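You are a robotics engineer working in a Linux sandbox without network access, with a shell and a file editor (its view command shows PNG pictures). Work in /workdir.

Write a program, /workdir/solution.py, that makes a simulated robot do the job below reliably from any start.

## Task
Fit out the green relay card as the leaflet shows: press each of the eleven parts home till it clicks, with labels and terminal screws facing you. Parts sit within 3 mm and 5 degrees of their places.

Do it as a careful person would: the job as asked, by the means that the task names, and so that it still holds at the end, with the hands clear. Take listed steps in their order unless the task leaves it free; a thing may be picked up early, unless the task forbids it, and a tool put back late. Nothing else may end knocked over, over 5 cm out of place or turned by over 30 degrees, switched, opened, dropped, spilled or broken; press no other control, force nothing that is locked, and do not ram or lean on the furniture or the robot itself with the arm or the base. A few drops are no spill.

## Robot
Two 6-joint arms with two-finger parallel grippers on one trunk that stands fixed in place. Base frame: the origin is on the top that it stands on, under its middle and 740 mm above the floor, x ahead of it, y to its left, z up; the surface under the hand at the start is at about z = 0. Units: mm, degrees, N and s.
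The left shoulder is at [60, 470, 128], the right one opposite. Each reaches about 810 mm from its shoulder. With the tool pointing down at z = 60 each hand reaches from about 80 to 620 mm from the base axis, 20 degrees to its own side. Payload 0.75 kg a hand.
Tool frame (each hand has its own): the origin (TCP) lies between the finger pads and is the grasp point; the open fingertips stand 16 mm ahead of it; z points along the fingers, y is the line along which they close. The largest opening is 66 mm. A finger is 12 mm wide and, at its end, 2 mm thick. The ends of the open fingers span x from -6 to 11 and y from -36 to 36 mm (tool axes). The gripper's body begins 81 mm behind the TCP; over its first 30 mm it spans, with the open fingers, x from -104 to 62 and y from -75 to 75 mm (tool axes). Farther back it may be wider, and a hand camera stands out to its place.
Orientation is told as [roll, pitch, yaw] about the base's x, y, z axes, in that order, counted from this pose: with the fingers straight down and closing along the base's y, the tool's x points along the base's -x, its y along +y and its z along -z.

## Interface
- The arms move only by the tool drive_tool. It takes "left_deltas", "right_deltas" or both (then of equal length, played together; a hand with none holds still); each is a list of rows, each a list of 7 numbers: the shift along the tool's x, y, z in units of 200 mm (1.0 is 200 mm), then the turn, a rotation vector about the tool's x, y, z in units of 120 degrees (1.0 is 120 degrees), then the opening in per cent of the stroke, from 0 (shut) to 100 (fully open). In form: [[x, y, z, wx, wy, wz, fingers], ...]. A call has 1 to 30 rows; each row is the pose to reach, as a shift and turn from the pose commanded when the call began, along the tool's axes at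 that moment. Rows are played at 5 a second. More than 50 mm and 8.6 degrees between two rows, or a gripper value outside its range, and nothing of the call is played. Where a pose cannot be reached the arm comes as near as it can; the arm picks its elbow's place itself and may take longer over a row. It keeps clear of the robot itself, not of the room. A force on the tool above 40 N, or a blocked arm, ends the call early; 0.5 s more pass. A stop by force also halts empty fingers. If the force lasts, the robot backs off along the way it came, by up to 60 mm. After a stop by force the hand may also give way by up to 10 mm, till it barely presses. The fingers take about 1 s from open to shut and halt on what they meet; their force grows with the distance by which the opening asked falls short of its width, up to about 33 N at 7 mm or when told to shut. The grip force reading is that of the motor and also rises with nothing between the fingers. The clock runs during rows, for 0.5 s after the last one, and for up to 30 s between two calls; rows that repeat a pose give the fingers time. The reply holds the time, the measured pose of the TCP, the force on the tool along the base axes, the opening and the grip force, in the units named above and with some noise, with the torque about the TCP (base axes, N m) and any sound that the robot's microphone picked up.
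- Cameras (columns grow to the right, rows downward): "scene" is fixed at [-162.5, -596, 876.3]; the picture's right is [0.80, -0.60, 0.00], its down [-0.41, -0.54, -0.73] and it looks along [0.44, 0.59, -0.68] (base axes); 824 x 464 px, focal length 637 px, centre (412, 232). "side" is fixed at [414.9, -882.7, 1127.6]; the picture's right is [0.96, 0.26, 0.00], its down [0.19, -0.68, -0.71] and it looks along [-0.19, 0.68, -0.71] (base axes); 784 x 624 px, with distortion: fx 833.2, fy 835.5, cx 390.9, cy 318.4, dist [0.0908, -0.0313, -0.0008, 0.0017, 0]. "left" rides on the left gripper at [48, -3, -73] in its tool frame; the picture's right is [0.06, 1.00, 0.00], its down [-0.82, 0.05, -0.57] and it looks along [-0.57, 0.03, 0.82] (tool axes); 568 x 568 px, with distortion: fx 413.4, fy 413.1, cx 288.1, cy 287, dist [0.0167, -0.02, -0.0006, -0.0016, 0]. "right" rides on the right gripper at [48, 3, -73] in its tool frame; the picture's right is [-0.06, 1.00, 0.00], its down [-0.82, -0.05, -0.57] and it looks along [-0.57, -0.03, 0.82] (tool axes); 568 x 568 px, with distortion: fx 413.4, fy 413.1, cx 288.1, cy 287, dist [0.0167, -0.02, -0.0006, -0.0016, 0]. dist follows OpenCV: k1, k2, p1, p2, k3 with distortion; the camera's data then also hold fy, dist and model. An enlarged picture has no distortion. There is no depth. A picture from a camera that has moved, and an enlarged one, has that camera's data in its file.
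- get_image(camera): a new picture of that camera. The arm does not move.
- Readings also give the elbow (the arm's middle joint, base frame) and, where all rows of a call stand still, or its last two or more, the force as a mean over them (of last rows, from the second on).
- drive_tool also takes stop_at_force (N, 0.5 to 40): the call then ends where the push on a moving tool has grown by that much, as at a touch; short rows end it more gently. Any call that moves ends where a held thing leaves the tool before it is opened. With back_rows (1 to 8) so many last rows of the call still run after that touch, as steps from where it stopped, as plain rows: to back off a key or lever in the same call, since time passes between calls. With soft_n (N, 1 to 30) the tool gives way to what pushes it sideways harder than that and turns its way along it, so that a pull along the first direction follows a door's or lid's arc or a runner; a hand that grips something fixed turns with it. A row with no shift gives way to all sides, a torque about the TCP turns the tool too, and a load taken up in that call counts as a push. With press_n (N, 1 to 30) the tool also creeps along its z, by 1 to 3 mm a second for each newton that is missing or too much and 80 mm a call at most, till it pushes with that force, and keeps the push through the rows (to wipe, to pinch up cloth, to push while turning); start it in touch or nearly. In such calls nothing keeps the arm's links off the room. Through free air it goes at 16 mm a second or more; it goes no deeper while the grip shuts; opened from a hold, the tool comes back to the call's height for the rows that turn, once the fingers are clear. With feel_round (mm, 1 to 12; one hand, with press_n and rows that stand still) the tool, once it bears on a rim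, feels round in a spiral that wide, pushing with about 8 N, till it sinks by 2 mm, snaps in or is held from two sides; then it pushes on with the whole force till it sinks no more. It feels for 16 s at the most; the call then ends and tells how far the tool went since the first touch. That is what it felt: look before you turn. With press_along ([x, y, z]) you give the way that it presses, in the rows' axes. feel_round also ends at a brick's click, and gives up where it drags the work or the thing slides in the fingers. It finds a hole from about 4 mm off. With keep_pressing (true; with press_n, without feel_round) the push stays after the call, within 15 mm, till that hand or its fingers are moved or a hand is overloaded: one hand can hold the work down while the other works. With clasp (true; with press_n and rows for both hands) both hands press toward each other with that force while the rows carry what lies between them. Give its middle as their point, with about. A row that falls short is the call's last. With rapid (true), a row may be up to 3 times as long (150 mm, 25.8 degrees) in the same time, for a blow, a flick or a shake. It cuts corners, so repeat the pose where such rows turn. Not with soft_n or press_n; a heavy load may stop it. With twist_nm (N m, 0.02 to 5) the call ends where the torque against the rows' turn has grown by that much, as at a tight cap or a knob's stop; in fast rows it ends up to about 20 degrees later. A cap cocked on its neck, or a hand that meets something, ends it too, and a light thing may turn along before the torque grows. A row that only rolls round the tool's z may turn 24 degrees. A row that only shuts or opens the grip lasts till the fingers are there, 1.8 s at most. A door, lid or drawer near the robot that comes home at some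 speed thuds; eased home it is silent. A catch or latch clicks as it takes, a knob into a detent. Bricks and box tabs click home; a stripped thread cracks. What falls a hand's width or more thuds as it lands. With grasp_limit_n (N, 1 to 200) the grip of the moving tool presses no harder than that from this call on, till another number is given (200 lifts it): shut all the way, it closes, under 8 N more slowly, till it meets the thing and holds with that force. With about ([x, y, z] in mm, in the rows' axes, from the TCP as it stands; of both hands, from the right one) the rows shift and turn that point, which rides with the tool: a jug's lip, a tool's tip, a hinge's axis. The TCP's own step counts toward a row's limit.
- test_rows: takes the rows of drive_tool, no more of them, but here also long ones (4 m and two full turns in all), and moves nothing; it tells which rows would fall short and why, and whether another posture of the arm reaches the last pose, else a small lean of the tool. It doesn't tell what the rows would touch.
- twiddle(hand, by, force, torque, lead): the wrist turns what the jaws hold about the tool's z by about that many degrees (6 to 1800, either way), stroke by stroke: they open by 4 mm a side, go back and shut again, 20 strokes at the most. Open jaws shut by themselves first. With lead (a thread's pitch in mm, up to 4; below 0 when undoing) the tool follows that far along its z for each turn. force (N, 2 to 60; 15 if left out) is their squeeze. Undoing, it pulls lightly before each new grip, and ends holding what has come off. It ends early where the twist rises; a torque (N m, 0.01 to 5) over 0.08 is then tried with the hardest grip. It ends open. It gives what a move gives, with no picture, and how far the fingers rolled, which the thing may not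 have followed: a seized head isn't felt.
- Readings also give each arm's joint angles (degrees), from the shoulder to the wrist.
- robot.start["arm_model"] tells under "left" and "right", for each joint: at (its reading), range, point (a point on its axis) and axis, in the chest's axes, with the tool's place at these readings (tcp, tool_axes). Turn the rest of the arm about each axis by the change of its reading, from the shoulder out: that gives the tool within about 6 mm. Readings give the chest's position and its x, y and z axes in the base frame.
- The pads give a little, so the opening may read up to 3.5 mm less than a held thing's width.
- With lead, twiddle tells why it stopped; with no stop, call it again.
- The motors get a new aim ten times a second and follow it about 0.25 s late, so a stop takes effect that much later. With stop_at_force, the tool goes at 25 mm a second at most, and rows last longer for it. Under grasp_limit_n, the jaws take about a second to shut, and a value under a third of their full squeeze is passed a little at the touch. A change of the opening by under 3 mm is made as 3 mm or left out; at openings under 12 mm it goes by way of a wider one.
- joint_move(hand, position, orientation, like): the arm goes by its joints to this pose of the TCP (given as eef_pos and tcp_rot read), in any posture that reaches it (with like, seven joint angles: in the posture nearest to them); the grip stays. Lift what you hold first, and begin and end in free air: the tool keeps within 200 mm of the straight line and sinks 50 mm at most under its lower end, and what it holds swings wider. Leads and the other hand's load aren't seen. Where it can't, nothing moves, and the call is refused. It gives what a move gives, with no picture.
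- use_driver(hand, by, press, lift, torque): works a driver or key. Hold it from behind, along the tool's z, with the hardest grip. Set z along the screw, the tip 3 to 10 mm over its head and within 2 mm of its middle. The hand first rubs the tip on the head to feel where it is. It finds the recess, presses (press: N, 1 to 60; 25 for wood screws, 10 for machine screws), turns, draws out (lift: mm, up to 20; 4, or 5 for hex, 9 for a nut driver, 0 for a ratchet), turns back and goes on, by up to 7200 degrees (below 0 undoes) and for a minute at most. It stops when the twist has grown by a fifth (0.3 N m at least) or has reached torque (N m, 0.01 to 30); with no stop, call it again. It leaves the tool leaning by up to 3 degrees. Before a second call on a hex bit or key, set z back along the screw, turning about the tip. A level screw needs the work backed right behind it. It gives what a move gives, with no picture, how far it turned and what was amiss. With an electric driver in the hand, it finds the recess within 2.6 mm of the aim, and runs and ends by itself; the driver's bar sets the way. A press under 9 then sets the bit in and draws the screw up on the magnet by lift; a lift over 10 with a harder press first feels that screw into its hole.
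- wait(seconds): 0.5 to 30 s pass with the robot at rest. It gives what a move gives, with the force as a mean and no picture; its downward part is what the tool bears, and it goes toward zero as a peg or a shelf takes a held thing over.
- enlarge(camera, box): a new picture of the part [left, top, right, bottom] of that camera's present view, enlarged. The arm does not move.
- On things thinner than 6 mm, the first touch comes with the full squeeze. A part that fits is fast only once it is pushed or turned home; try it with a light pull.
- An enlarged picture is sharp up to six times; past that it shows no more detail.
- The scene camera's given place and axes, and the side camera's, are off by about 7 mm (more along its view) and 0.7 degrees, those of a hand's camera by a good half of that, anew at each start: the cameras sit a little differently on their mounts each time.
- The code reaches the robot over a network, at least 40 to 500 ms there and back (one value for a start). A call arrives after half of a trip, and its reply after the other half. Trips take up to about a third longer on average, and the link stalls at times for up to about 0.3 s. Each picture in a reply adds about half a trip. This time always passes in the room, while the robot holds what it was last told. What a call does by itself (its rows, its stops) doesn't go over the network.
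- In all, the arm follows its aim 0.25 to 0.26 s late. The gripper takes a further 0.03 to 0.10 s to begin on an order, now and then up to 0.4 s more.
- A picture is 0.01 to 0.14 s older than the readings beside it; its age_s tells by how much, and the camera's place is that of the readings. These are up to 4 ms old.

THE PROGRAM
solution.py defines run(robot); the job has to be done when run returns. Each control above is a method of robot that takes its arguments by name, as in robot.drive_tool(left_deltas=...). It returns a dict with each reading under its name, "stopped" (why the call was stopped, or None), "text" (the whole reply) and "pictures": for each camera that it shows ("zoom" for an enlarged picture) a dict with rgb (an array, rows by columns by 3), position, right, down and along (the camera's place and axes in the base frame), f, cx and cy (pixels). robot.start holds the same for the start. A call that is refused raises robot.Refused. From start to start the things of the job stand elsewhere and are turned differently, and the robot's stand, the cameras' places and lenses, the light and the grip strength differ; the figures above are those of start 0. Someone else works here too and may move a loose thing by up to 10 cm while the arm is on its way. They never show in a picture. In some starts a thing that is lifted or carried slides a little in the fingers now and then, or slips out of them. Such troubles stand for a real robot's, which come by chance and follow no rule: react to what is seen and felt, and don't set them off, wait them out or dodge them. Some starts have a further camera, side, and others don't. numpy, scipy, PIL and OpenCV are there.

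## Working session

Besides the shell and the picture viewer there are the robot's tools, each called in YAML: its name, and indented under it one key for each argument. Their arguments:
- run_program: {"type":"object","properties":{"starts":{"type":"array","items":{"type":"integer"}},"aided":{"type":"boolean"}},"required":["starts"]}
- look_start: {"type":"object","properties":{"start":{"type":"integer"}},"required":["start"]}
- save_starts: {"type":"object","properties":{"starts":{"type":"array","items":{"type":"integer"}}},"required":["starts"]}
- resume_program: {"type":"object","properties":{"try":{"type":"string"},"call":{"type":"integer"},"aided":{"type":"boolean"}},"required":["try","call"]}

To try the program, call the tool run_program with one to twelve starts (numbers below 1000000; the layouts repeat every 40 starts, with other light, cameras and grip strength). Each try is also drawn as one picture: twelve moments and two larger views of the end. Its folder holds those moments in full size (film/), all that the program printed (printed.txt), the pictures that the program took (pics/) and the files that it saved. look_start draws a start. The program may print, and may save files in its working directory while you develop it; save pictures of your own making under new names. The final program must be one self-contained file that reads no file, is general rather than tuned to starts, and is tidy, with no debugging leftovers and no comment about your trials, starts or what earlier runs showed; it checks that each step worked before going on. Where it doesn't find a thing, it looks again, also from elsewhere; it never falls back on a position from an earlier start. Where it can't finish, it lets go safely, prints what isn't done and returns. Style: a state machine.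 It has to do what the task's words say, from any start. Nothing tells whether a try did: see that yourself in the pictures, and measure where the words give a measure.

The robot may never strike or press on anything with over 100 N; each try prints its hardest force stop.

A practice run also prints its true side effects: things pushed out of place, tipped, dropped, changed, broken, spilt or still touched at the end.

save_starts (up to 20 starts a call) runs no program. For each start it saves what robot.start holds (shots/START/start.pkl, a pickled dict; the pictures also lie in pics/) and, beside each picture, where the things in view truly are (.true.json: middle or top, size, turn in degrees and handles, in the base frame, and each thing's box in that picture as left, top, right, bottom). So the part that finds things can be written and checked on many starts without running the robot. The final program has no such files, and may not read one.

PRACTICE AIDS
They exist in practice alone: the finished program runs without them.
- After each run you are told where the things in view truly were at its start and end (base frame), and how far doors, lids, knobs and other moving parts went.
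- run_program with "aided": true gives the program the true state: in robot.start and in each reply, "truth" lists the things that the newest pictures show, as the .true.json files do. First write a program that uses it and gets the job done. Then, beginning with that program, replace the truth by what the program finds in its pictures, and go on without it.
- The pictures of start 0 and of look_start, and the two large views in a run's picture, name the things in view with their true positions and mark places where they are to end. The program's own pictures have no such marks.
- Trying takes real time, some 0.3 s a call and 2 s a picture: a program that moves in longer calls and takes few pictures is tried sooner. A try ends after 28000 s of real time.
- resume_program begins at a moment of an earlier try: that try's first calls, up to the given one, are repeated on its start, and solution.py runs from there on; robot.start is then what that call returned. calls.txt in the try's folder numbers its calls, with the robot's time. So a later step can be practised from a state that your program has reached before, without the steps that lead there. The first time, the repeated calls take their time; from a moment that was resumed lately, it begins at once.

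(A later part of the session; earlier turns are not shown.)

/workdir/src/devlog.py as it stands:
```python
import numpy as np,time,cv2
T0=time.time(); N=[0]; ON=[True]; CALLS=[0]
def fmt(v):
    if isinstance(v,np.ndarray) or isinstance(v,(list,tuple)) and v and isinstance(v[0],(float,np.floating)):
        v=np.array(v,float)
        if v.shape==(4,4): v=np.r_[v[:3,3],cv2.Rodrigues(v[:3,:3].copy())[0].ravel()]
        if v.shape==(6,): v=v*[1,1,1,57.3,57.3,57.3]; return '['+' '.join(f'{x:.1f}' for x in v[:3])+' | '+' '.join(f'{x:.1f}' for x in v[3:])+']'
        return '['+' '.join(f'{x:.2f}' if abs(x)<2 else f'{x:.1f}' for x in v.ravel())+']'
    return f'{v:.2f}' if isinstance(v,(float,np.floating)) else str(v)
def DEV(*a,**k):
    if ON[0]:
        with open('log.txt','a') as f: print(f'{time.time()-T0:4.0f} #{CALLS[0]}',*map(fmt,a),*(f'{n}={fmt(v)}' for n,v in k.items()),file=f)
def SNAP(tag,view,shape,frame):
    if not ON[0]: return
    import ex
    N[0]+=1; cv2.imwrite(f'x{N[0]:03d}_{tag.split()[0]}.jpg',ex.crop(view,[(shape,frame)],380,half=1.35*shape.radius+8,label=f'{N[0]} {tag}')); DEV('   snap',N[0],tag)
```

```bash
cd /workdir; cat dev/ex.py; cat dev/xs.py; cat solution.py
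```

```text
import sys; sys.path[:0]=['/workdir/src','/workdir/dev']
from s80_handle import *
import devlog
import pickle,time,ba
np.set_printoptions(precision=2,suppress=True,linewidth=200)
U=np.array([1,1,1,1/DEG,1/DEG,1/DEG])
def aimat(arm,P,dist,yaw,pitch=0,roll=0,ray=(-.45,0,.89)):
    R=tool_axes(yaw*DEG,pitch*DEG)@rot(EX*roll*DEG); return pose(R,np.array(P,float)-R@(arm.mount[:3,3]+np.array(ray)*dist))
def calibrate(robot):
    a=Arm(robot,'left'); cal=Calibration([a]); C=pose(rot(-EZ*np.pi/2),(252,70,0))
    for k,(d,y,p,r) in enumerate(((300,-80,0,0),(230,-170,10,0),(200,10,15,0),(170,-60,20,10),(230,-70,-15,-10))):
        a.jump(aimat(a,(250,80,16),d,y,p,r)); a.drive([],1); s=a.look()
        if k==0: cal.find_mount(a,s); a.placed(s)
        f=fit_shape([s],CARD,C if cal.card is None else cal.card,[20,16,12,8,4,2,1,1],2,belief(30,.1))
        if f.quality<.65: f=fit_shape([s],CARD,f.frame,[12,8,6,4,2,1,1],2,belief(30,.1))
        if f.quality<.65: print('bad',f.quality); continue
        cal.add(s,f); print('cal',round(f.quality,2),a.offsets/DEG,difference(a.mount,a.told_mount)*U,cal.card[:3,3])
    print(np.array(cal.misses)*U)
    return a,cal
N=[0]
def snap(s,items,tag):
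    N[0]+=1; cv2.imwrite(f'x{N[0]:03d}_{tag}.png',ba.draw(s,items,reach=.7))
def settle(a,goal,tol=.6,n=6,off=np.eye(4),gain=.8,ztol=1.2):
    for i in range(n):
        e=difference(goal@off,a.tool@off); print('  settle',e*U,a.force)
        if norm(e[:2])<tol and abs(e[2])<ztol: return True
        a.trim=a.trim+e*([gain]*3+[.3]*3); a.move(goal)
def locate(a,shape,xy,bases,yaw=-60,pitch=15):
    P=np.r_[xy,10]; a.jump(aimat(a,P,210,yaw,pitch)); a.drive([],1)
    s=a.look(P+grid_points((-40,-40,-10),(40,40,40),100)); best=[]
    w=Window(s,s.pictures[0],P+[0,0,8],70,.7)
    for B in bases:
        for y in range(0,360,8):
            F=turn(EZ*y*DEG)@B; c=apply(F,shape.corners); F=shift(np.r_[xy,0]-np.r_[apply(F,shape.middle)[:2],c[:,2].min()])@F
            best.append(w.match(shape,F,16))
    best.sort(key=lambda b:-b[0])
    f=max((fit_shape([s],shape,F,[3,2,1.5,1,.7],1,belief((5,5,.7),(.03,.03,.2))) for _,F in best[:4]),key=lambda f:f.quality)
    print('located',best[0][0],f.quality,f.frame[:3,3]); snap(s,[(shape,f.frame)],'loc'); return f.frame
def inhand(a,shape,G,tag,cal=None):
    s=a.look(apply(a.tool@G,shape.corners),40)
    f=fit_shape([s],shape,s.tool@G,[3,2,1.5,1,.7,.5],.7,belief(3,.1)); G2=inv(s.tool)@f.frame
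    print(tag,'q',round(f.quality,2),'slip',difference(G2,G)*U,'sd',np.sqrt(np.diag(np.linalg.inv(f.information)))*U,'gap',a.gap,a.squeeze)
    if cal: print('   in card',difference(inv(cal.card)@f.frame,np.eye(4))*U)
    snap(s,[(shape,f.frame)],tag); return G2
def keep(name,**k):
    a=k['a']; r=a.robot; a.robot=None; pickle.dump(k,open('/workdir/dev/'+name+'.pkl','wb')); a.robot=r
def back(robot,name):
    k=pickle.load(open('/workdir/dev/'+name+'.pkl','rb')); k['a'].robot=robot; k['a'].read(robot.start); return k
def sound(a):
    t=[l for l in a.heard.split('\n') if not l.startswith(('left_','right_','time_s','chest','left joints allow','right joints allow')) and l]; a.heard=''; return t
def loadshot(a,f,gap):
    import json
    d=json.load(open(f.replace('.png','.json'))); d['rgb']=cv2.imread(f)[:,:,::-1].copy()
    return a.placed(Shot(None,[Picture(d)],arm=a,joints=a.linkage.solve(camera_pose(d)@inv(a.told_mount)),gap=gap))
def survey(start):
    import glob
    import s70_bench; s70_bench.Thing=Thing
    b,shots=pickle.load(open(sorted(glob.glob(f'/workdir/runs/*_start{start}/survey.pkl'))[-1],'rb'))
    for s in shots:
        s.arm.placed(s)
        if not hasattr(s.arm,'balance'): s.arm.balance=colour_balance(s,b.card)
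        s.pictures[0].set_balance(s.arm.balance)
    return b,shots
def truth(start):
    import glob,json
    T={}
    for f in glob.glob(f'/workdir/shots/{start%40}/pics/*.true.json'):
        for t in json.load(open(f))['things']: T[t['name'],tuple(t['centre'])]=t
    return list(T.values())
def crop(view,items,size=230,half=None,reach=.8,label=''):
    pic=view.pictures[0]; shape,F=items[0]; c=apply(inv(view.camera)@F,shape.middle); r=pic.f*(half or 1.5*shape.radius)/c[2]; at=pic.pixels(c); sc=size/2/r
    im=cv2.warpAffine(pic.rgb[:,:,::-1],np.array([[sc,0,size/2-sc*at[0]],[0,sc,size/2-sc*at[1]]]),(size,size),flags=cv2.INTER_CUBIC)
    for shape,frame in items:
        o=view.outline(shape,frame,shape.radius/12 if shape.radius<50 else 2)
        if not len(o.points): continue
        uv=(pic.pixels(apply(inv(view.camera)@frame,o.points))-at)*sc+size/2
        pl,m,g=find_edges(view,frame,o,reach); e=dot(pl,apply(frame,o.points)-view.camera[:3,3]); ok=(m>.2)&(np.abs(e)<np.hypot(.3,.7*g))
        for q,good in zip(uv,ok): cv2.circle(im,(int(q[0]*16),int(q[1]*16)),12,(0,255,255) if good else (255,0,255),-1,cv2.LINE_AA,4)
    cv2.putText(im,label,(2,12),0,.42,(0,0,0),3); cv2.putText(im,label,(2,12),0,.42,(255,255,255),1)
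    return im
KIND={k.name:k for k in KINDS}

def rebuilt(start):
    """Bench after the survey, with things and parts."""
    import os
    b,shots=survey(start); f=f'/workdir/dev/cache/b{start}.pkl'
    for a in b.arms: a.turning=np.zeros(6)
    b.parts=[Part(k.shape,None,k) for k in KINDS for _ in k.seats]
    b.stand+=[rod((60,y,0),(60,y,22),110) for y in(470,-470)]
    S=[LEAFLET,WALL,HOLDER,TRAY]
    if not os.path.exists(f):
        b.things=find_leaflets(shots,b.card)+[t for t in(find_box(shots,HOLDER,'black'),find_box(shots,TRAY,'red')) if t]
        spot_parts(b,shots,.45)
        pickle.dump(([(S.index(t.shape),t.frame) for t in b.things],[p.frame for p in b.parts]),open(f,'wb'))
    T,P=pickle.load(open(f,'rb')); b.things=[Thing(S[i],F) for i,F in T]
    for p,F in zip(b.parts,P): p.frame=F
    return b
class Counted:
    def __init__(s,r,n=0): s.r=r; s.start=r.start; s.Refused=r.Refused; devlog.CALLS[0]=n
    def __getattr__(s,k):
        f=getattr(s.r,k)
        def g(**a):
            devlog.CALLS[0]+=1; o=f(**a)
            for l in o['text'].split('\n'):
                if l.startswith('heard'): DEV('  SOUND',l)
            return o
        return g
def attach(robot,b,n=0):
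    r=Counted(robot,n)
    for a in b.arms: a.robot=r; a.read(robot.start)
    return b

FIXED=[CARD,HOLDER,TRAY,LEAFLET,WALL]+KINDS+[k.shape for k in KINDS]+[h for k in KINDS for h in k.holds]
class Pk(pickle.Pickler):
    def persistent_id(s,o):
        if isinstance(o,Counted): return -1
        if isinstance(o,(Shape,Kind,Hold)):
            for i,f in enumerate(FIXED):
                if f is o: return i
class Un(pickle.Unpickler):
    def persistent_load(s,i): return None if i<0 else FIXED[i]
def checkpoint(o):
    n=devlog.CALLS[0]; Pk(open(f'ck{n}.pkl','wb')).dump(o); return n
def restore(run,n): return Un(open(f'/workdir/runs/{run}/ck{n}.pkl','rb')).load()
import sys,glob,cv2
sys.path.insert(0,'/workdir/dev'); import ba
ims=[]
for a in sys.argv[1:]:
    run,*sel=a.split(':'); d=glob.glob(f'/workdir/runs/{run}*' if '_' not in run else f'/workdir/runs/{run.replace("_","_start")}')[0]
    for f in sorted(glob.glob(d+'/x*.jpg')):
        n=int(f.split('/x')[-1][:3]); tag=f.split('_')[-1][:-4]
        if not sel or any(s==tag or s[0].isdigit() and int(s.split('-')[0])<=n<=int(s.split('-')[-1]) for s in sel[0].split(',')): ims.append(cv2.imread(f))
ba.sheet(ims,min(len(ims),5 if len(ims)<16 else 7),sc=1 if len(ims)<16 else .72)
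import sys; sys.path.insert(0,'/workdir/dev')
from ex import *
def run(robot):
    b=attach(robot,rebuilt(0),39); seats=[b.card@shift(s) for k in KINDS for s in k.seats]
    p=b.parts[0]; kind=p.kind
    m=Planner(b,p,seats[0],[]).next_move(); load=pick(b,p,m); p.frame=None; a=m.arm
    b.go(a,shift(0,0,kind.travel+8)@m.target@inv(load.frame),load); DEV('go',a.miss())
    check_load(b,a,kind,load,True); DEV('ck',checkpoint((b,p,m,load)))
    foot=load.frame[:3,3]; err=lambda: seat_error(kind,a.tool@load.frame,m.target)
    for off in ((0,0),(0,0),(1.3,0),(0,1.3),(0,-1.3),(2.8,0)):
        goal=m.target@shift(*off,0)@inv(load.frame)
        a.line_up(shift(0,0,kind.travel+2)@goal,.8,foot)
        a.move(shift(0,0,1)@goal,stride=3); DEV('down',off,err(),a.force)
        for f in (1.5,3):
            if err()[2]>4:
                a.play([a.command_for(a.goal,f*np.r_[np.cos(t),np.sin(t),0]*min(1,(14-t)/3),foot) for t in np.arange(0,14.1,1)]); DEV('  wiggle',f,err(),a.force)
        a.move(shift(0,0,kind.travel+3-err()[2])@a.tool)
    for off in ((1.3,0),(-2,2)):
        goal=m.target@shift(*off,0)@inv(load.frame)
        a.line_up(shift(0,0,kind.travel+1)@goal,.8,foot); a.heard=''
        st=a.play([],2,press_n=12,feel_round=4); DEV('feel',off,err(),a.force,st,sound(a))
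        a.command=a.reading
        a.move(shift(0,0,kind.travel+22-err()[2])@a.tool); DEV('up',err()); a.jump(a.goal)
```

View /workdir/start0/pics/000_scene.png

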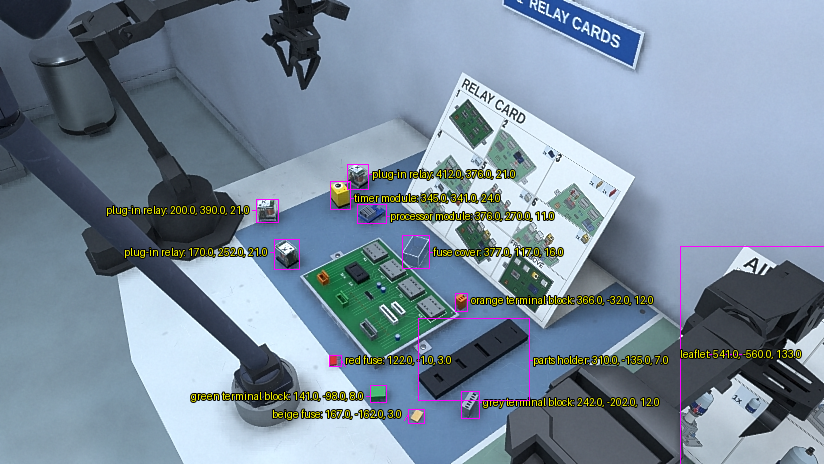

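```bash
cd /workdir; cat runs/016_start0/log.txt | cut -c1-190 | head -120; cat runs/019_start0/log.txt | cut -c1-170 | head -40
```

```text
 128 #4 register q=0.00 support=0.00 tool=[0.0 0.0 0.0 | 0.0 0.0 -0.0]
 129 #4 inspect processor module [0.76 0.51 0.48 0.47] [371.1 265.9 -0.3 | -0.0 -0.2 10.8] moved=[2.6 0.06]
 129 #4    snap 1 inspect 0.76
 130 #4 move left 0.47 True [-10.0 0.0 16.8 | 127.3 127.3 0.0] 38.00 [244.9 12.2 17.0 | 0.0 0.0 -89.8]
 138 #6 pregrasp 0.87 [-1.2 0.6 0.8 | 0.0 0.0 -0.1]
 138 #6    snap 2 pregrasp 0.87
 140 #7    land [-4.0 1.65 -2.4] [-3.9 1.6 -2.4 | 0.1 0.4 -0.1] force=[0.50 -1.10 1.70]
 143 #8    land [-0.53 1.71 -1.93] [-0.5 1.6 -2.0 | 0.3 -0.1 0.5] force=[-0.20 -0.80 2.1]
 145 #9 down [-0.70 1.46 -1.86] to_table=False force=[1.00 -0.70 2.2]
 148 #10 shut 22.80 33.10 [-0.61 1.45 -1.46] width=24.00
 152 #11 lifted 22.80 32.60 None
 166 #13 register q=0.85 support=555.15 tool=[0.9 0.6 0.2 | -0.2 0.1 0.0]
 166 #13 in hand 0.87 3 slip=[0.4 0.5 -0.9 | -0.2 0.1 -0.2] gap=22.80
 166 #13    snap 3 held 0.87
 171 #14    land [-0.26 -0.31 0.32] [-0.3 -0.2 0.3 | -0.3 0.0 0.2] force=[0.30 -0.10 1.30]
 175 #15 enter [-0.0 0.6 5.0 | 0.0 0.2 -0.0] force=[-1.50 3.7 13.0] stopped=None
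 183 #17    land [-0.66 0.70 2.3] [-0.7 0.8 2.3 | -0.3 -0.0 0.3] force=[0.50 0.40 1.10]
 188 #18    land [0.11 -0.64 3.8] [-0.0 -0.4 3.7 | -0.4 -0.2 0.1] force=[1.60 -3.0 2.4]
 191 #19    land [0.72 -1.05 2.0] [0.7 -0.9 2.0 | -0.2 -0.1 -0.1] force=[0.30 0.60 -0.50]
 196 #20    land [0.56 -0.66 -0.59] [0.5 -0.5 -0.6 | -0.2 -0.1 -0.1] force=[0.60 -1.40 0.30]
 199 #21 enter [2.0 0.7 7.0 | 0.2 -0.6 0.1] force=[-0.40 0.20 1.10] stopped=None
 206 #23    land [0.40 1.19 -0.11] [0.4 1.2 -0.1 | -0.0 -0.1 -0.1] force=[1.40 -3.2 0.90]
 211 #24    land [0.51 0.86 -0.02] [0.5 0.8 -0.0 | 0.0 -0.1 0.0] force=[0.40 -2.6 0.00]
 216 #25    land [-0.46 -0.65 2.7] [-0.5 -0.7 2.7 | 0.1 0.0 0.1] force=[0.20 -2.3 0.60]
 220 #26    land [-0.60 -0.49 -0.71] [-0.6 -0.5 -0.7 | -0.1 0.0 0.1] force=[1.20 -2.7 0.60]
 224 #27 enter [-0.1 1.3 7.6 | 0.2 -0.5 0.0] force=[0.10 -1.30 1.10] stopped=None
 229 #29 register q=0.81 support=407.68 tool=[-0.1 -0.1 -0.1 | 0.0 0.0 0.0]
 230 #29 in hand 0.87 3 slip=[0.1 0.2 -0.2 | -0.5 0.3 0.1] gap=22.80
 230 #29    snap 4 held 0.87
 234 #30    land [-0.12 0.36 -4.7] [0.1 -0.0 -4.6 | 0.7 0.3 0.1] force=[-0.20 -1.80 0.90]
 239 #31    land [-0.32 1.19 -2.7] [-0.2 1.2 -2.6 | 0.0 0.1 -0.4] force=[-0.30 0.00 0.30]
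 242 #32    land [0.52 0.33 0.43] [0.5 0.3 0.4 | 0.1 0.1 0.1] force=[0.20 -0.70 1.10]
 247 #33    land [0.83 -0.34 1.16] [0.8 -0.3 1.1 | -0.1 -0.0 0.3] force=[0.10 -2.3 1.20]
 251 #34 enter [1.0 0.6 6.2 | 0.1 -0.2 -0.2] force=[-0.70 -0.10 10.3] stopped=None
 259 #36    land [-1.40 -1.18 2.3] [-1.4 -0.9 2.2 | -0.4 -0.2 -0.3] force=[0.20 -1.80 1.20]
 263 #37    land [-0.94 -0.60 3.5] [-0.9 -0.5 3.4 | -0.1 0.1 -0.0] force=[1.90 -2.9 1.50]
 269 #38    land [1.15 -1.53 0.48] [1.0 -1.3 0.4 | -0.4 -0.3 0.1] force=[-0.80 0.20 -0.20]
 274 #39    land [0.94 1.31 -0.87] [0.9 1.3 -0.9 | 0.1 -0.1 0.0] force=[0.70 -2.2 1.10]
 277 #40 enter [1.0 -1.9 6.8 | 0.0 -0.3 0.0] force=[-0.50 -0.30 8.0] stopped=None
 284 #42    land [-0.08 1.23 -1.68] [-0.1 1.1 -1.6 | 0.2 -0.0 0.1] force=[0.20 -1.80 -0.40]
 289 #43    land [0.52 0.28 -0.26] [0.5 0.2 -0.2 | 0.1 -0.0 0.1] force=[1.30 -2.2 0.50]
 292 #44 enter [0.2 0.6 5.1 | 0.1 -0.6 -0.1] force=[0.50 -0.50 5.1] stopped=None
 297 #46 register q=0.81 support=392.74 tool=[0.1 -0.2 0.2 | -0.0 0.0 -0.0]
 298 #46 in hand 0.87 3 slip=[0.0 0.0 0.0 | 0.0 0.1 -0.0] gap=22.80
 298 #46    snap 5 held 0.87
 303 #47    land [-0.28 -0.87 0.35] [-0.3 -1.0 0.4 | 0.2 0.0 0.1] force=[2.1 -1.80 0.80]
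 307 #48    land [-1.02 0.45 -2.4] [-0.9 0.3 -2.3 | 0.3 0.1 -0.4] force=[0.30 -0.20 0.40]
 312 #49    land [-0.46 -0.67 -0.74] [-0.5 -0.8 -0.7 | 0.2 0.0 0.1] force=[0.90 -1.90 1.70]
 317 #50    land [0.53 0.31 -2.9] [0.6 0.3 -2.9 | -0.0 0.2 0.0] force=[1.10 0.50 1.20]
 320 #51 enter [1.4 -0.4 6.4 | 0.2 0.0 -0.1] force=[-1.50 3.3 10.6] stopped=None
 327 #53    land [0.45 0.76 2.3] [0.5 1.0 2.3 | -0.3 0.0 -0.0] force=[0.30 -1.70 0.80]
 333 #54    land [-0.34 0.51 3.4] [-0.4 0.6 3.4 | -0.1 -0.1 -0.1] force=[1.30 -2.5 1.70]
 338 #55    land [0.41 -1.62 1.92] [0.3 -1.4 1.8 | -0.4 -0.2 -0.0] force=[1.50 -3.4 3.9]
 341 #56    land [-0.28 -0.17 1.08] [-0.3 -0.1 1.1 | -0.1 -0.1 -0.0] force=[2.1 -2.3 1.10]
 346 #57 enter [-0.2 0.4 4.2 | 0.2 -0.5 0.1] force=[1.30 -3.4 0.90] stopped=None
 351 #59    press 0 [-0.87 0.67 -3.1] force=[0.70 -3.4 0.90] gap=22.80 snap=False stopped=None
 355 #60    press 4 [-0.74 0.72 -2.7] force=[2.0 -4.1 2.0] gap=22.80 snap=False stopped=None
 358 #61    press 8 [-0.70 0.64 -0.27] force=[1.10 -3.3 7.0] gap=22.80 snap=False stopped=None
 360 #62    press 12 [-0.74 0.67 -0.19] force=[2.2 -1.70 10.2] gap=22.80 snap=False stopped=None
 362 #63    press 16 [-0.74 0.68 -0.08] force=[1.70 -1.80 15.9] gap=22.80 snap=False stopped=None
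 366 #64    press 20 [-0.59 0.69 0.11] force=[2.7 -6.3 18.1] gap=22.80 snap=False stopped=None
 370 #65   SOUND heard: snap
 370 #65    press 24 [-0.84 0.87 1.22] force=[4.4 -8.5 23.4] gap=22.80 snap=True stopped=None
 372 #66 pressed True [0.1 0.5 -1.1 | 0.2 -0.5 -0.0]
 383 #69 register q=0.81 support=466.33 tool=[0.2 0.2 -0.2 | 0.2 -0.0 -0.0]
 383 #69 seat 0.88 [0.1 -0.1 -1.1 | 0.1 -0.0 -0.1]
 383 #69    snap 6 seat 0.88
 389 #71 register q=0.96 support=206.39 tool=[1.1 0.0 0.3 | -0.1 0.1 -0.0]
 389 #71 inspect red fuse [0.85 0.63 0.57 0.51] [120.7 -8.7 -0.2 | -110.6 30.2 109.4] moved=[3.5 0.05]
 389 #71    snap 7 inspect 0.85
 391 #71 move left 4.12 False [-0.8 0.0 14.0 | 115.7 0.0 137.9] 32.60 [87.6 148.0 1.8 | -110.7 24.6 115.6]
 406 #73 pregrasp 0.88 [2.1 1.1 0.8 | -0.0 0.1 0.2]
 406 #73    snap 8 pregrasp 0.88
 409 #74    land [1.87 0.81 -1.73] [2.0 0.9 -1.8 | -0.1 0.3 0.3] force=[0.50 0.20 2.0]
 412 #75    land [-0.58 0.62 -0.21] [-0.6 0.6 -0.2 | 0.2 -0.2 0.3] force=[-0.30 -1.30 1.10]
 414 #76 down [-0.95 0.06 -1.57] to_table=True force=[0.00 0.20 8.1]
 417 #77 shut 17.90 33.20 [-2.9 -1.51 -1.27] width=18.60
 420 #78 lifted 17.90 32.60 None
 429 #80 in hand 0.92 3 slip=[0.5 0.5 -0.6 | -0.3 1.5 0.1] gap=17.90
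 429 #80    snap 9 held 0.92
 434 #81    land [-0.28 1.06 -4.0] [-0.2 0.9 -4.1 | 0.5 0.2 -0.1] force=[-0.10 -0.70 1.10]
 438 #82    land [0.00 -0.17 -0.01] [0.0 -0.1 -0.0 | -0.2 0.2 -0.3] force=[0.80 0.60 1.10]
 441 #83 set down [0.62 0.74 -1.69] force=[-0.40 -0.50 1.70]
 454 #87 register q=0.83 support=122.57 tool=[-3.1 -1.0 4.0 | 0.2 0.5 0.2]
 455 #87 inspect red fuse [0.81 0.62 0.55 0.47] [84.7 145.8 2.6 | -113.1 24.9 113.7] moved=[2.7 0.04]
 455 #87    snap 10 inspect 0.81
 455 #87 move left 3.59 True [-0.8 0.0 15.0 | 166.3 0.0 68.9] 32.60 [244.3 142.2 21.3 | 0.0 0.0 -89.8]
 462 #89 pregrasp 0.91 [2.0 2.1 -1.2 | -0.1 -0.0 -0.4]
 462 #89    snap 11 pregrasp 0.91
 465 #90    land [0.18 -0.56 -1.73] [0.3 -0.5 -1.7 | 0.1 0.2 -0.3] force=[-0.10 -0.60 1.90]
 468 #91    land [0.71 0.68 0.03] [0.7 0.6 0.1 | 0.1 0.2 0.3] force=[-0.70 -0.80 1.90]
 472 #92    land [0.24 -0.55 0.41] [0.2 -0.5 0.4 | -0.1 -0.1 -0.0] force=[-0.20 -0.10 0.60]
 475 #93 down [0.13 -0.02 -3.3] to_table=True force=[-3.9 10.9 20.2]
 477 #94 shut 17.80 32.60 [0.82 2.2 -3.5] width=18.60
 482 #95 lifted 17.80 33.30 None
 504 #98 register q=0.90 support=1264.42 tool=[-0.9 -0.1 -0.1 | -0.0 0.0 -0.1]
 504 #98 in hand 0.62 28 slip=[-0.3 0.0 -1.5 | -0.0 -2.7 -0.0] gap=17.80
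 504 #98    snap 12 held 0.62
 510 #99    land [-0.74 0.81 -1.30] [-0.6 0.8 -1.3 | -0.0 0.5 0.0] force=[1.20 -0.10 1.80]
 515 #100    land [1.55 0.21 -0.27] [1.5 0.2 -0.2 | 0.1 -0.0 -0.0] force=[0.80 0.00 0.70]
 521 #101    land [-0.94 -0.55 -0.56] [-0.9 -0.6 -0.5 | 0.0 0.1 0.2] force=[-1.90 4.1 6.4]
 525 #102    land [-0.98 1.09 0.53] [-1.0 1.1 0.5 | -0.1 -0.2 -0.3] force=[0.40 0.50 1.10]
 529 #103 enter [2.8 1.5 7.9 | 0.4 -0.9 0.1] force=[-1.40 1.70 10.7] stopped=None
 537 #105    land [0.71 -0.07 -0.06] [0.7 -0.2 0.0 | 0.4 0.1 0.2] force=[1.10 -0.70 1.10]
 540 #106    land [1.18 -2.0 0.05] [1.2 -1.8 -0.1 | -0.4 0.0 -0.1] force=[-0.30 -0.10 0.90]
 545 #107    land [-0.82 0.05 -0.47] [-0.8 0.0 -0.5 | 0.1 -0.1 -0.1] force=[-1.20 2.5 4.5]
 551 #108    land [-0.82 1.20 -0.50] [-0.8 1.2 -0.5 | 0.1 0.1 -0.0] force=[0.70 -0.50 0.50]
 555 #109 enter [2.5 1.4 7.5 | 0.1 -0.6 0.3] force=[-2.9 3.7 11.2] stopped=None
 562 #111    land [0.42 1.33 -1.18] [0.3 1.2 -1.1 | 0.2 -0.1 0.2] force=[0.70 0.00 1.00]
 566 #112    land [-0.49 0.16 -0.15] [-0.4 0.2 -0.1 | 0.0 0.1 -0.1] force=[-0.10 -0.80 2.0]
 570 #113 enter [-0.0 0.6 5.7 | 0.2 -0.3 0.1] force=[-0.90 0.90 8.1] stopped=None
 575 #115 register q=0.89 support=1105.94 tool=[0.2 0.2 -0.2 | 0.0 0.1 0.1]
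 576 #115 in hand 0.66 28 slip=[7.7 0.5 8.1 | 0.7 40.1 0.2] gap=17.80
 576 #115    snap 13 held 0.66
 586 #116    land [1.54 -3.1 3.5] [1.2 -2.7 3.4 | -0.6 -0.7 -0.2] force=[0.30 0.90 1.40]
 590 #117    land [1.33 2.1 -0.27] [1.3 2.1 -0.3 | -0.0 -0.0 0.2] force=[-0.40 -0.10 0.20]
 595 #118    land [0.13 0.45 0.23] [0.1 0.5 0.2 | -0.1 -0.0 0.1] force=[0.00 -0.60 2.1]
 599 #119 enter [0.2 1.1 1.9 | 0.1 -0.1 0.0] force=[0.60 0.50 1.40] stopped=None
 603 #121    press 0 [-0.59 -0.37 -1.52] force=[-0.80 1.30 7.4] gap=17.80 snap=False stopped=None
 606 #122    press 4 [-0.80 0.29 -0.73] force=[0.20 -1.10 8.7] gap=17.80 snap=False stopped=None
  15 #42 pregrasp 0.70 [-1.2 0.9 1.4 | 1.4 2.8 -1.0]
  15 #42    snap 1 pregrasp 0.70
  18 #43    line up [-0.20 0.69 0.13] [-0.2 0.6 0.1 | 0.2 0.0 -0.2] force=[-2.8 1.50 0.30]
  20 #44 down [-0.51 0.44 -0.70] to_table=False force=[-0.50 0.60 1.20]
  21 #45 shut 22.80 32.80 [-0.69 -0.70 1.07] width=24.00
  23 #46 lifted 22.80 33.30
  35 #47 go [0.62 -0.14 2.00]
  38 #48 register q=0.84 support=523.57 tool=[0.8 0.6 0.2 | -0.2 0.1 0.0]
  39 #48 in hand 0.85 28 slip=[0.2 0.4 1.7 | -0.2 -7.0 -0.0] gap=22.80
  39 #48    snap 2 held 0.85
  39 #48 ck 48
  44 #49    line up [0.55 -0.53 -0.02] [0.5 -0.7 0.0 | 0.1 0.0 0.3] force=[2.2 -4.5 -0.70]
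  47 #50 down (0, 0) [-0.6 0.2 2.4 | -0.0 -0.2 -0.1] [-0.50 -1.10 2.0]
  53 #52    line up [-0.63 -0.29 -0.49] [-0.7 -0.2 -0.5 | -0.1 -0.1 0.3] force=[-2.0 3.7 0.30]
  55 #53 down (0, 0) [-0.7 0.4 2.4 | -0.1 -0.2 -0.1] [0.80 -2.2 1.30]
  60 #55    line up [-0.80 0.57 0.91] [-0.9 0.6 0.9 | -0.1 -0.1 0.1] force=[-0.70 4.5 -0.80]
  62 #56    line up [0.58 -1.53 0.52] [0.7 -1.4 0.5 | -0.2 0.2 -0.0] force=[0.80 -6.0 -0.40]
  66 #57    line up [1.85 -0.70 0.69] [1.7 -0.8 0.7 | 0.1 -0.2 0.1] force=[-1.20 1.40 0.00]
  67 #58    line up [0.19 -1.52 1.13] [0.2 -1.4 1.1 | -0.2 0.1 0.2] force=[-1.80 4.2 0.30]
  70 #59 down [1.30 0.00] [0.1 0.4 6.0 | 0.2 0.1 -0.1] [-1.40 4.3 15.1]
  78 #60   wiggle 1.50 [0.1 0.5 5.9 | 0.1 -0.2 -0.1] [-3.4 10.1 13.1]
  87 #61   wiggle 3 [-0.6 -1.0 -2.1 | -0.1 0.3 0.0] [-0.10 -0.30 5.5]
  92 #63    line up [0.09 0.06 -0.59] [0.2 0.1 -0.6 | -0.0 0.2 -0.0] force=[1.30 -3.9 -0.40]
  95 #64 down (0, 1.3) [-0.1 1.3 4.6 | 0.1 -0.2 -0.2] [-1.40 2.5 11.4]
 103 #65   wiggle 1.50 [1.8 2.4 4.7 | 0.3 -0.7 -0.0] [1.60 -1.30 8.2]
 110 #66   wiggle 3 [1.2 2.7 4.6 | 0.3 -0.6 -0.2] [1.20 -0.50 5.4]
 115 #68    line up [-0.21 0.59 -1.22] [-0.1 0.5 -1.2 | 0.1 0.2 0.2] force=[-0.50 2.0 0.10]
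 117 #69 down (0, -1.3) [0.7 -1.3 3.7 | -0.0 -0.2 0.2] [-0.40 1.00 5.6]
 122 #71    line up [-0.04 -0.68 -0.20] [-0.1 -0.7 -0.2 | -0.0 -0.0 0.2] force=[-1.20 3.4 0.00]
 125 #72 down [2.8 0.00] [3.7 0.4 4.3 | 0.1 -0.5 -0.0] [-1.50 1.40 10.1]
 132 #73   wiggle 1.50 [3.8 0.4 4.2 | 0.5 -0.5 0.1] [-0.30 0.70 8.6]
 140 #74   wiggle 3 [7.4 -2.3 3.9 | 0.4 -0.9 -0.2] [0.50 -2.7 7.8]
 145 #76    line up [2.5 -1.38 0.83] [2.4 -1.2 0.7 | -0.3 -0.2 -0.1] force=[0.30 -1.90 -0.70]
 147 #77    line up [1.15 -0.58 -0.28] [1.2 -0.5 -0.3 | -0.2 0.1 0.0] force=[-1.40 3.5 -0.30]
 149 #78    line up [1.10 0.45 -0.31] [1.1 0.4 -0.3 | 0.1 0.0 0.1] force=[-1.20 3.2 0.90]
 151 #79    line up [0.70 0.36 -0.31] [0.7 0.3 -0.3 | 0.0 0.0 0.1] force=[-0.70 0.00 0.90]
 191 #80 feel [1.30 0.00] [1.9 -0.3 3.3 | 0.5 -1.0 3.4] [-0.60 6.1 8.9] None ['the left tool went since the first touch: [-2.7, 2.3, -1.3]']
 196 #81 up [4.8 -4.5 29.8 | 0.2 -1.4 3.4]
 202 #83    line up [-1.57 -0.84 2.0] [-1.6 -0.8 2.0 | -0.0 -0.0 0.0] force=[-0.70 0.30 1.30]
 204 #84    line up [-0.62 0.95 -1.59] [-0.6 1.0 -1.6 | -0.0 -0.0 0.1] force=[-0.70 0.70 -1.90]
```

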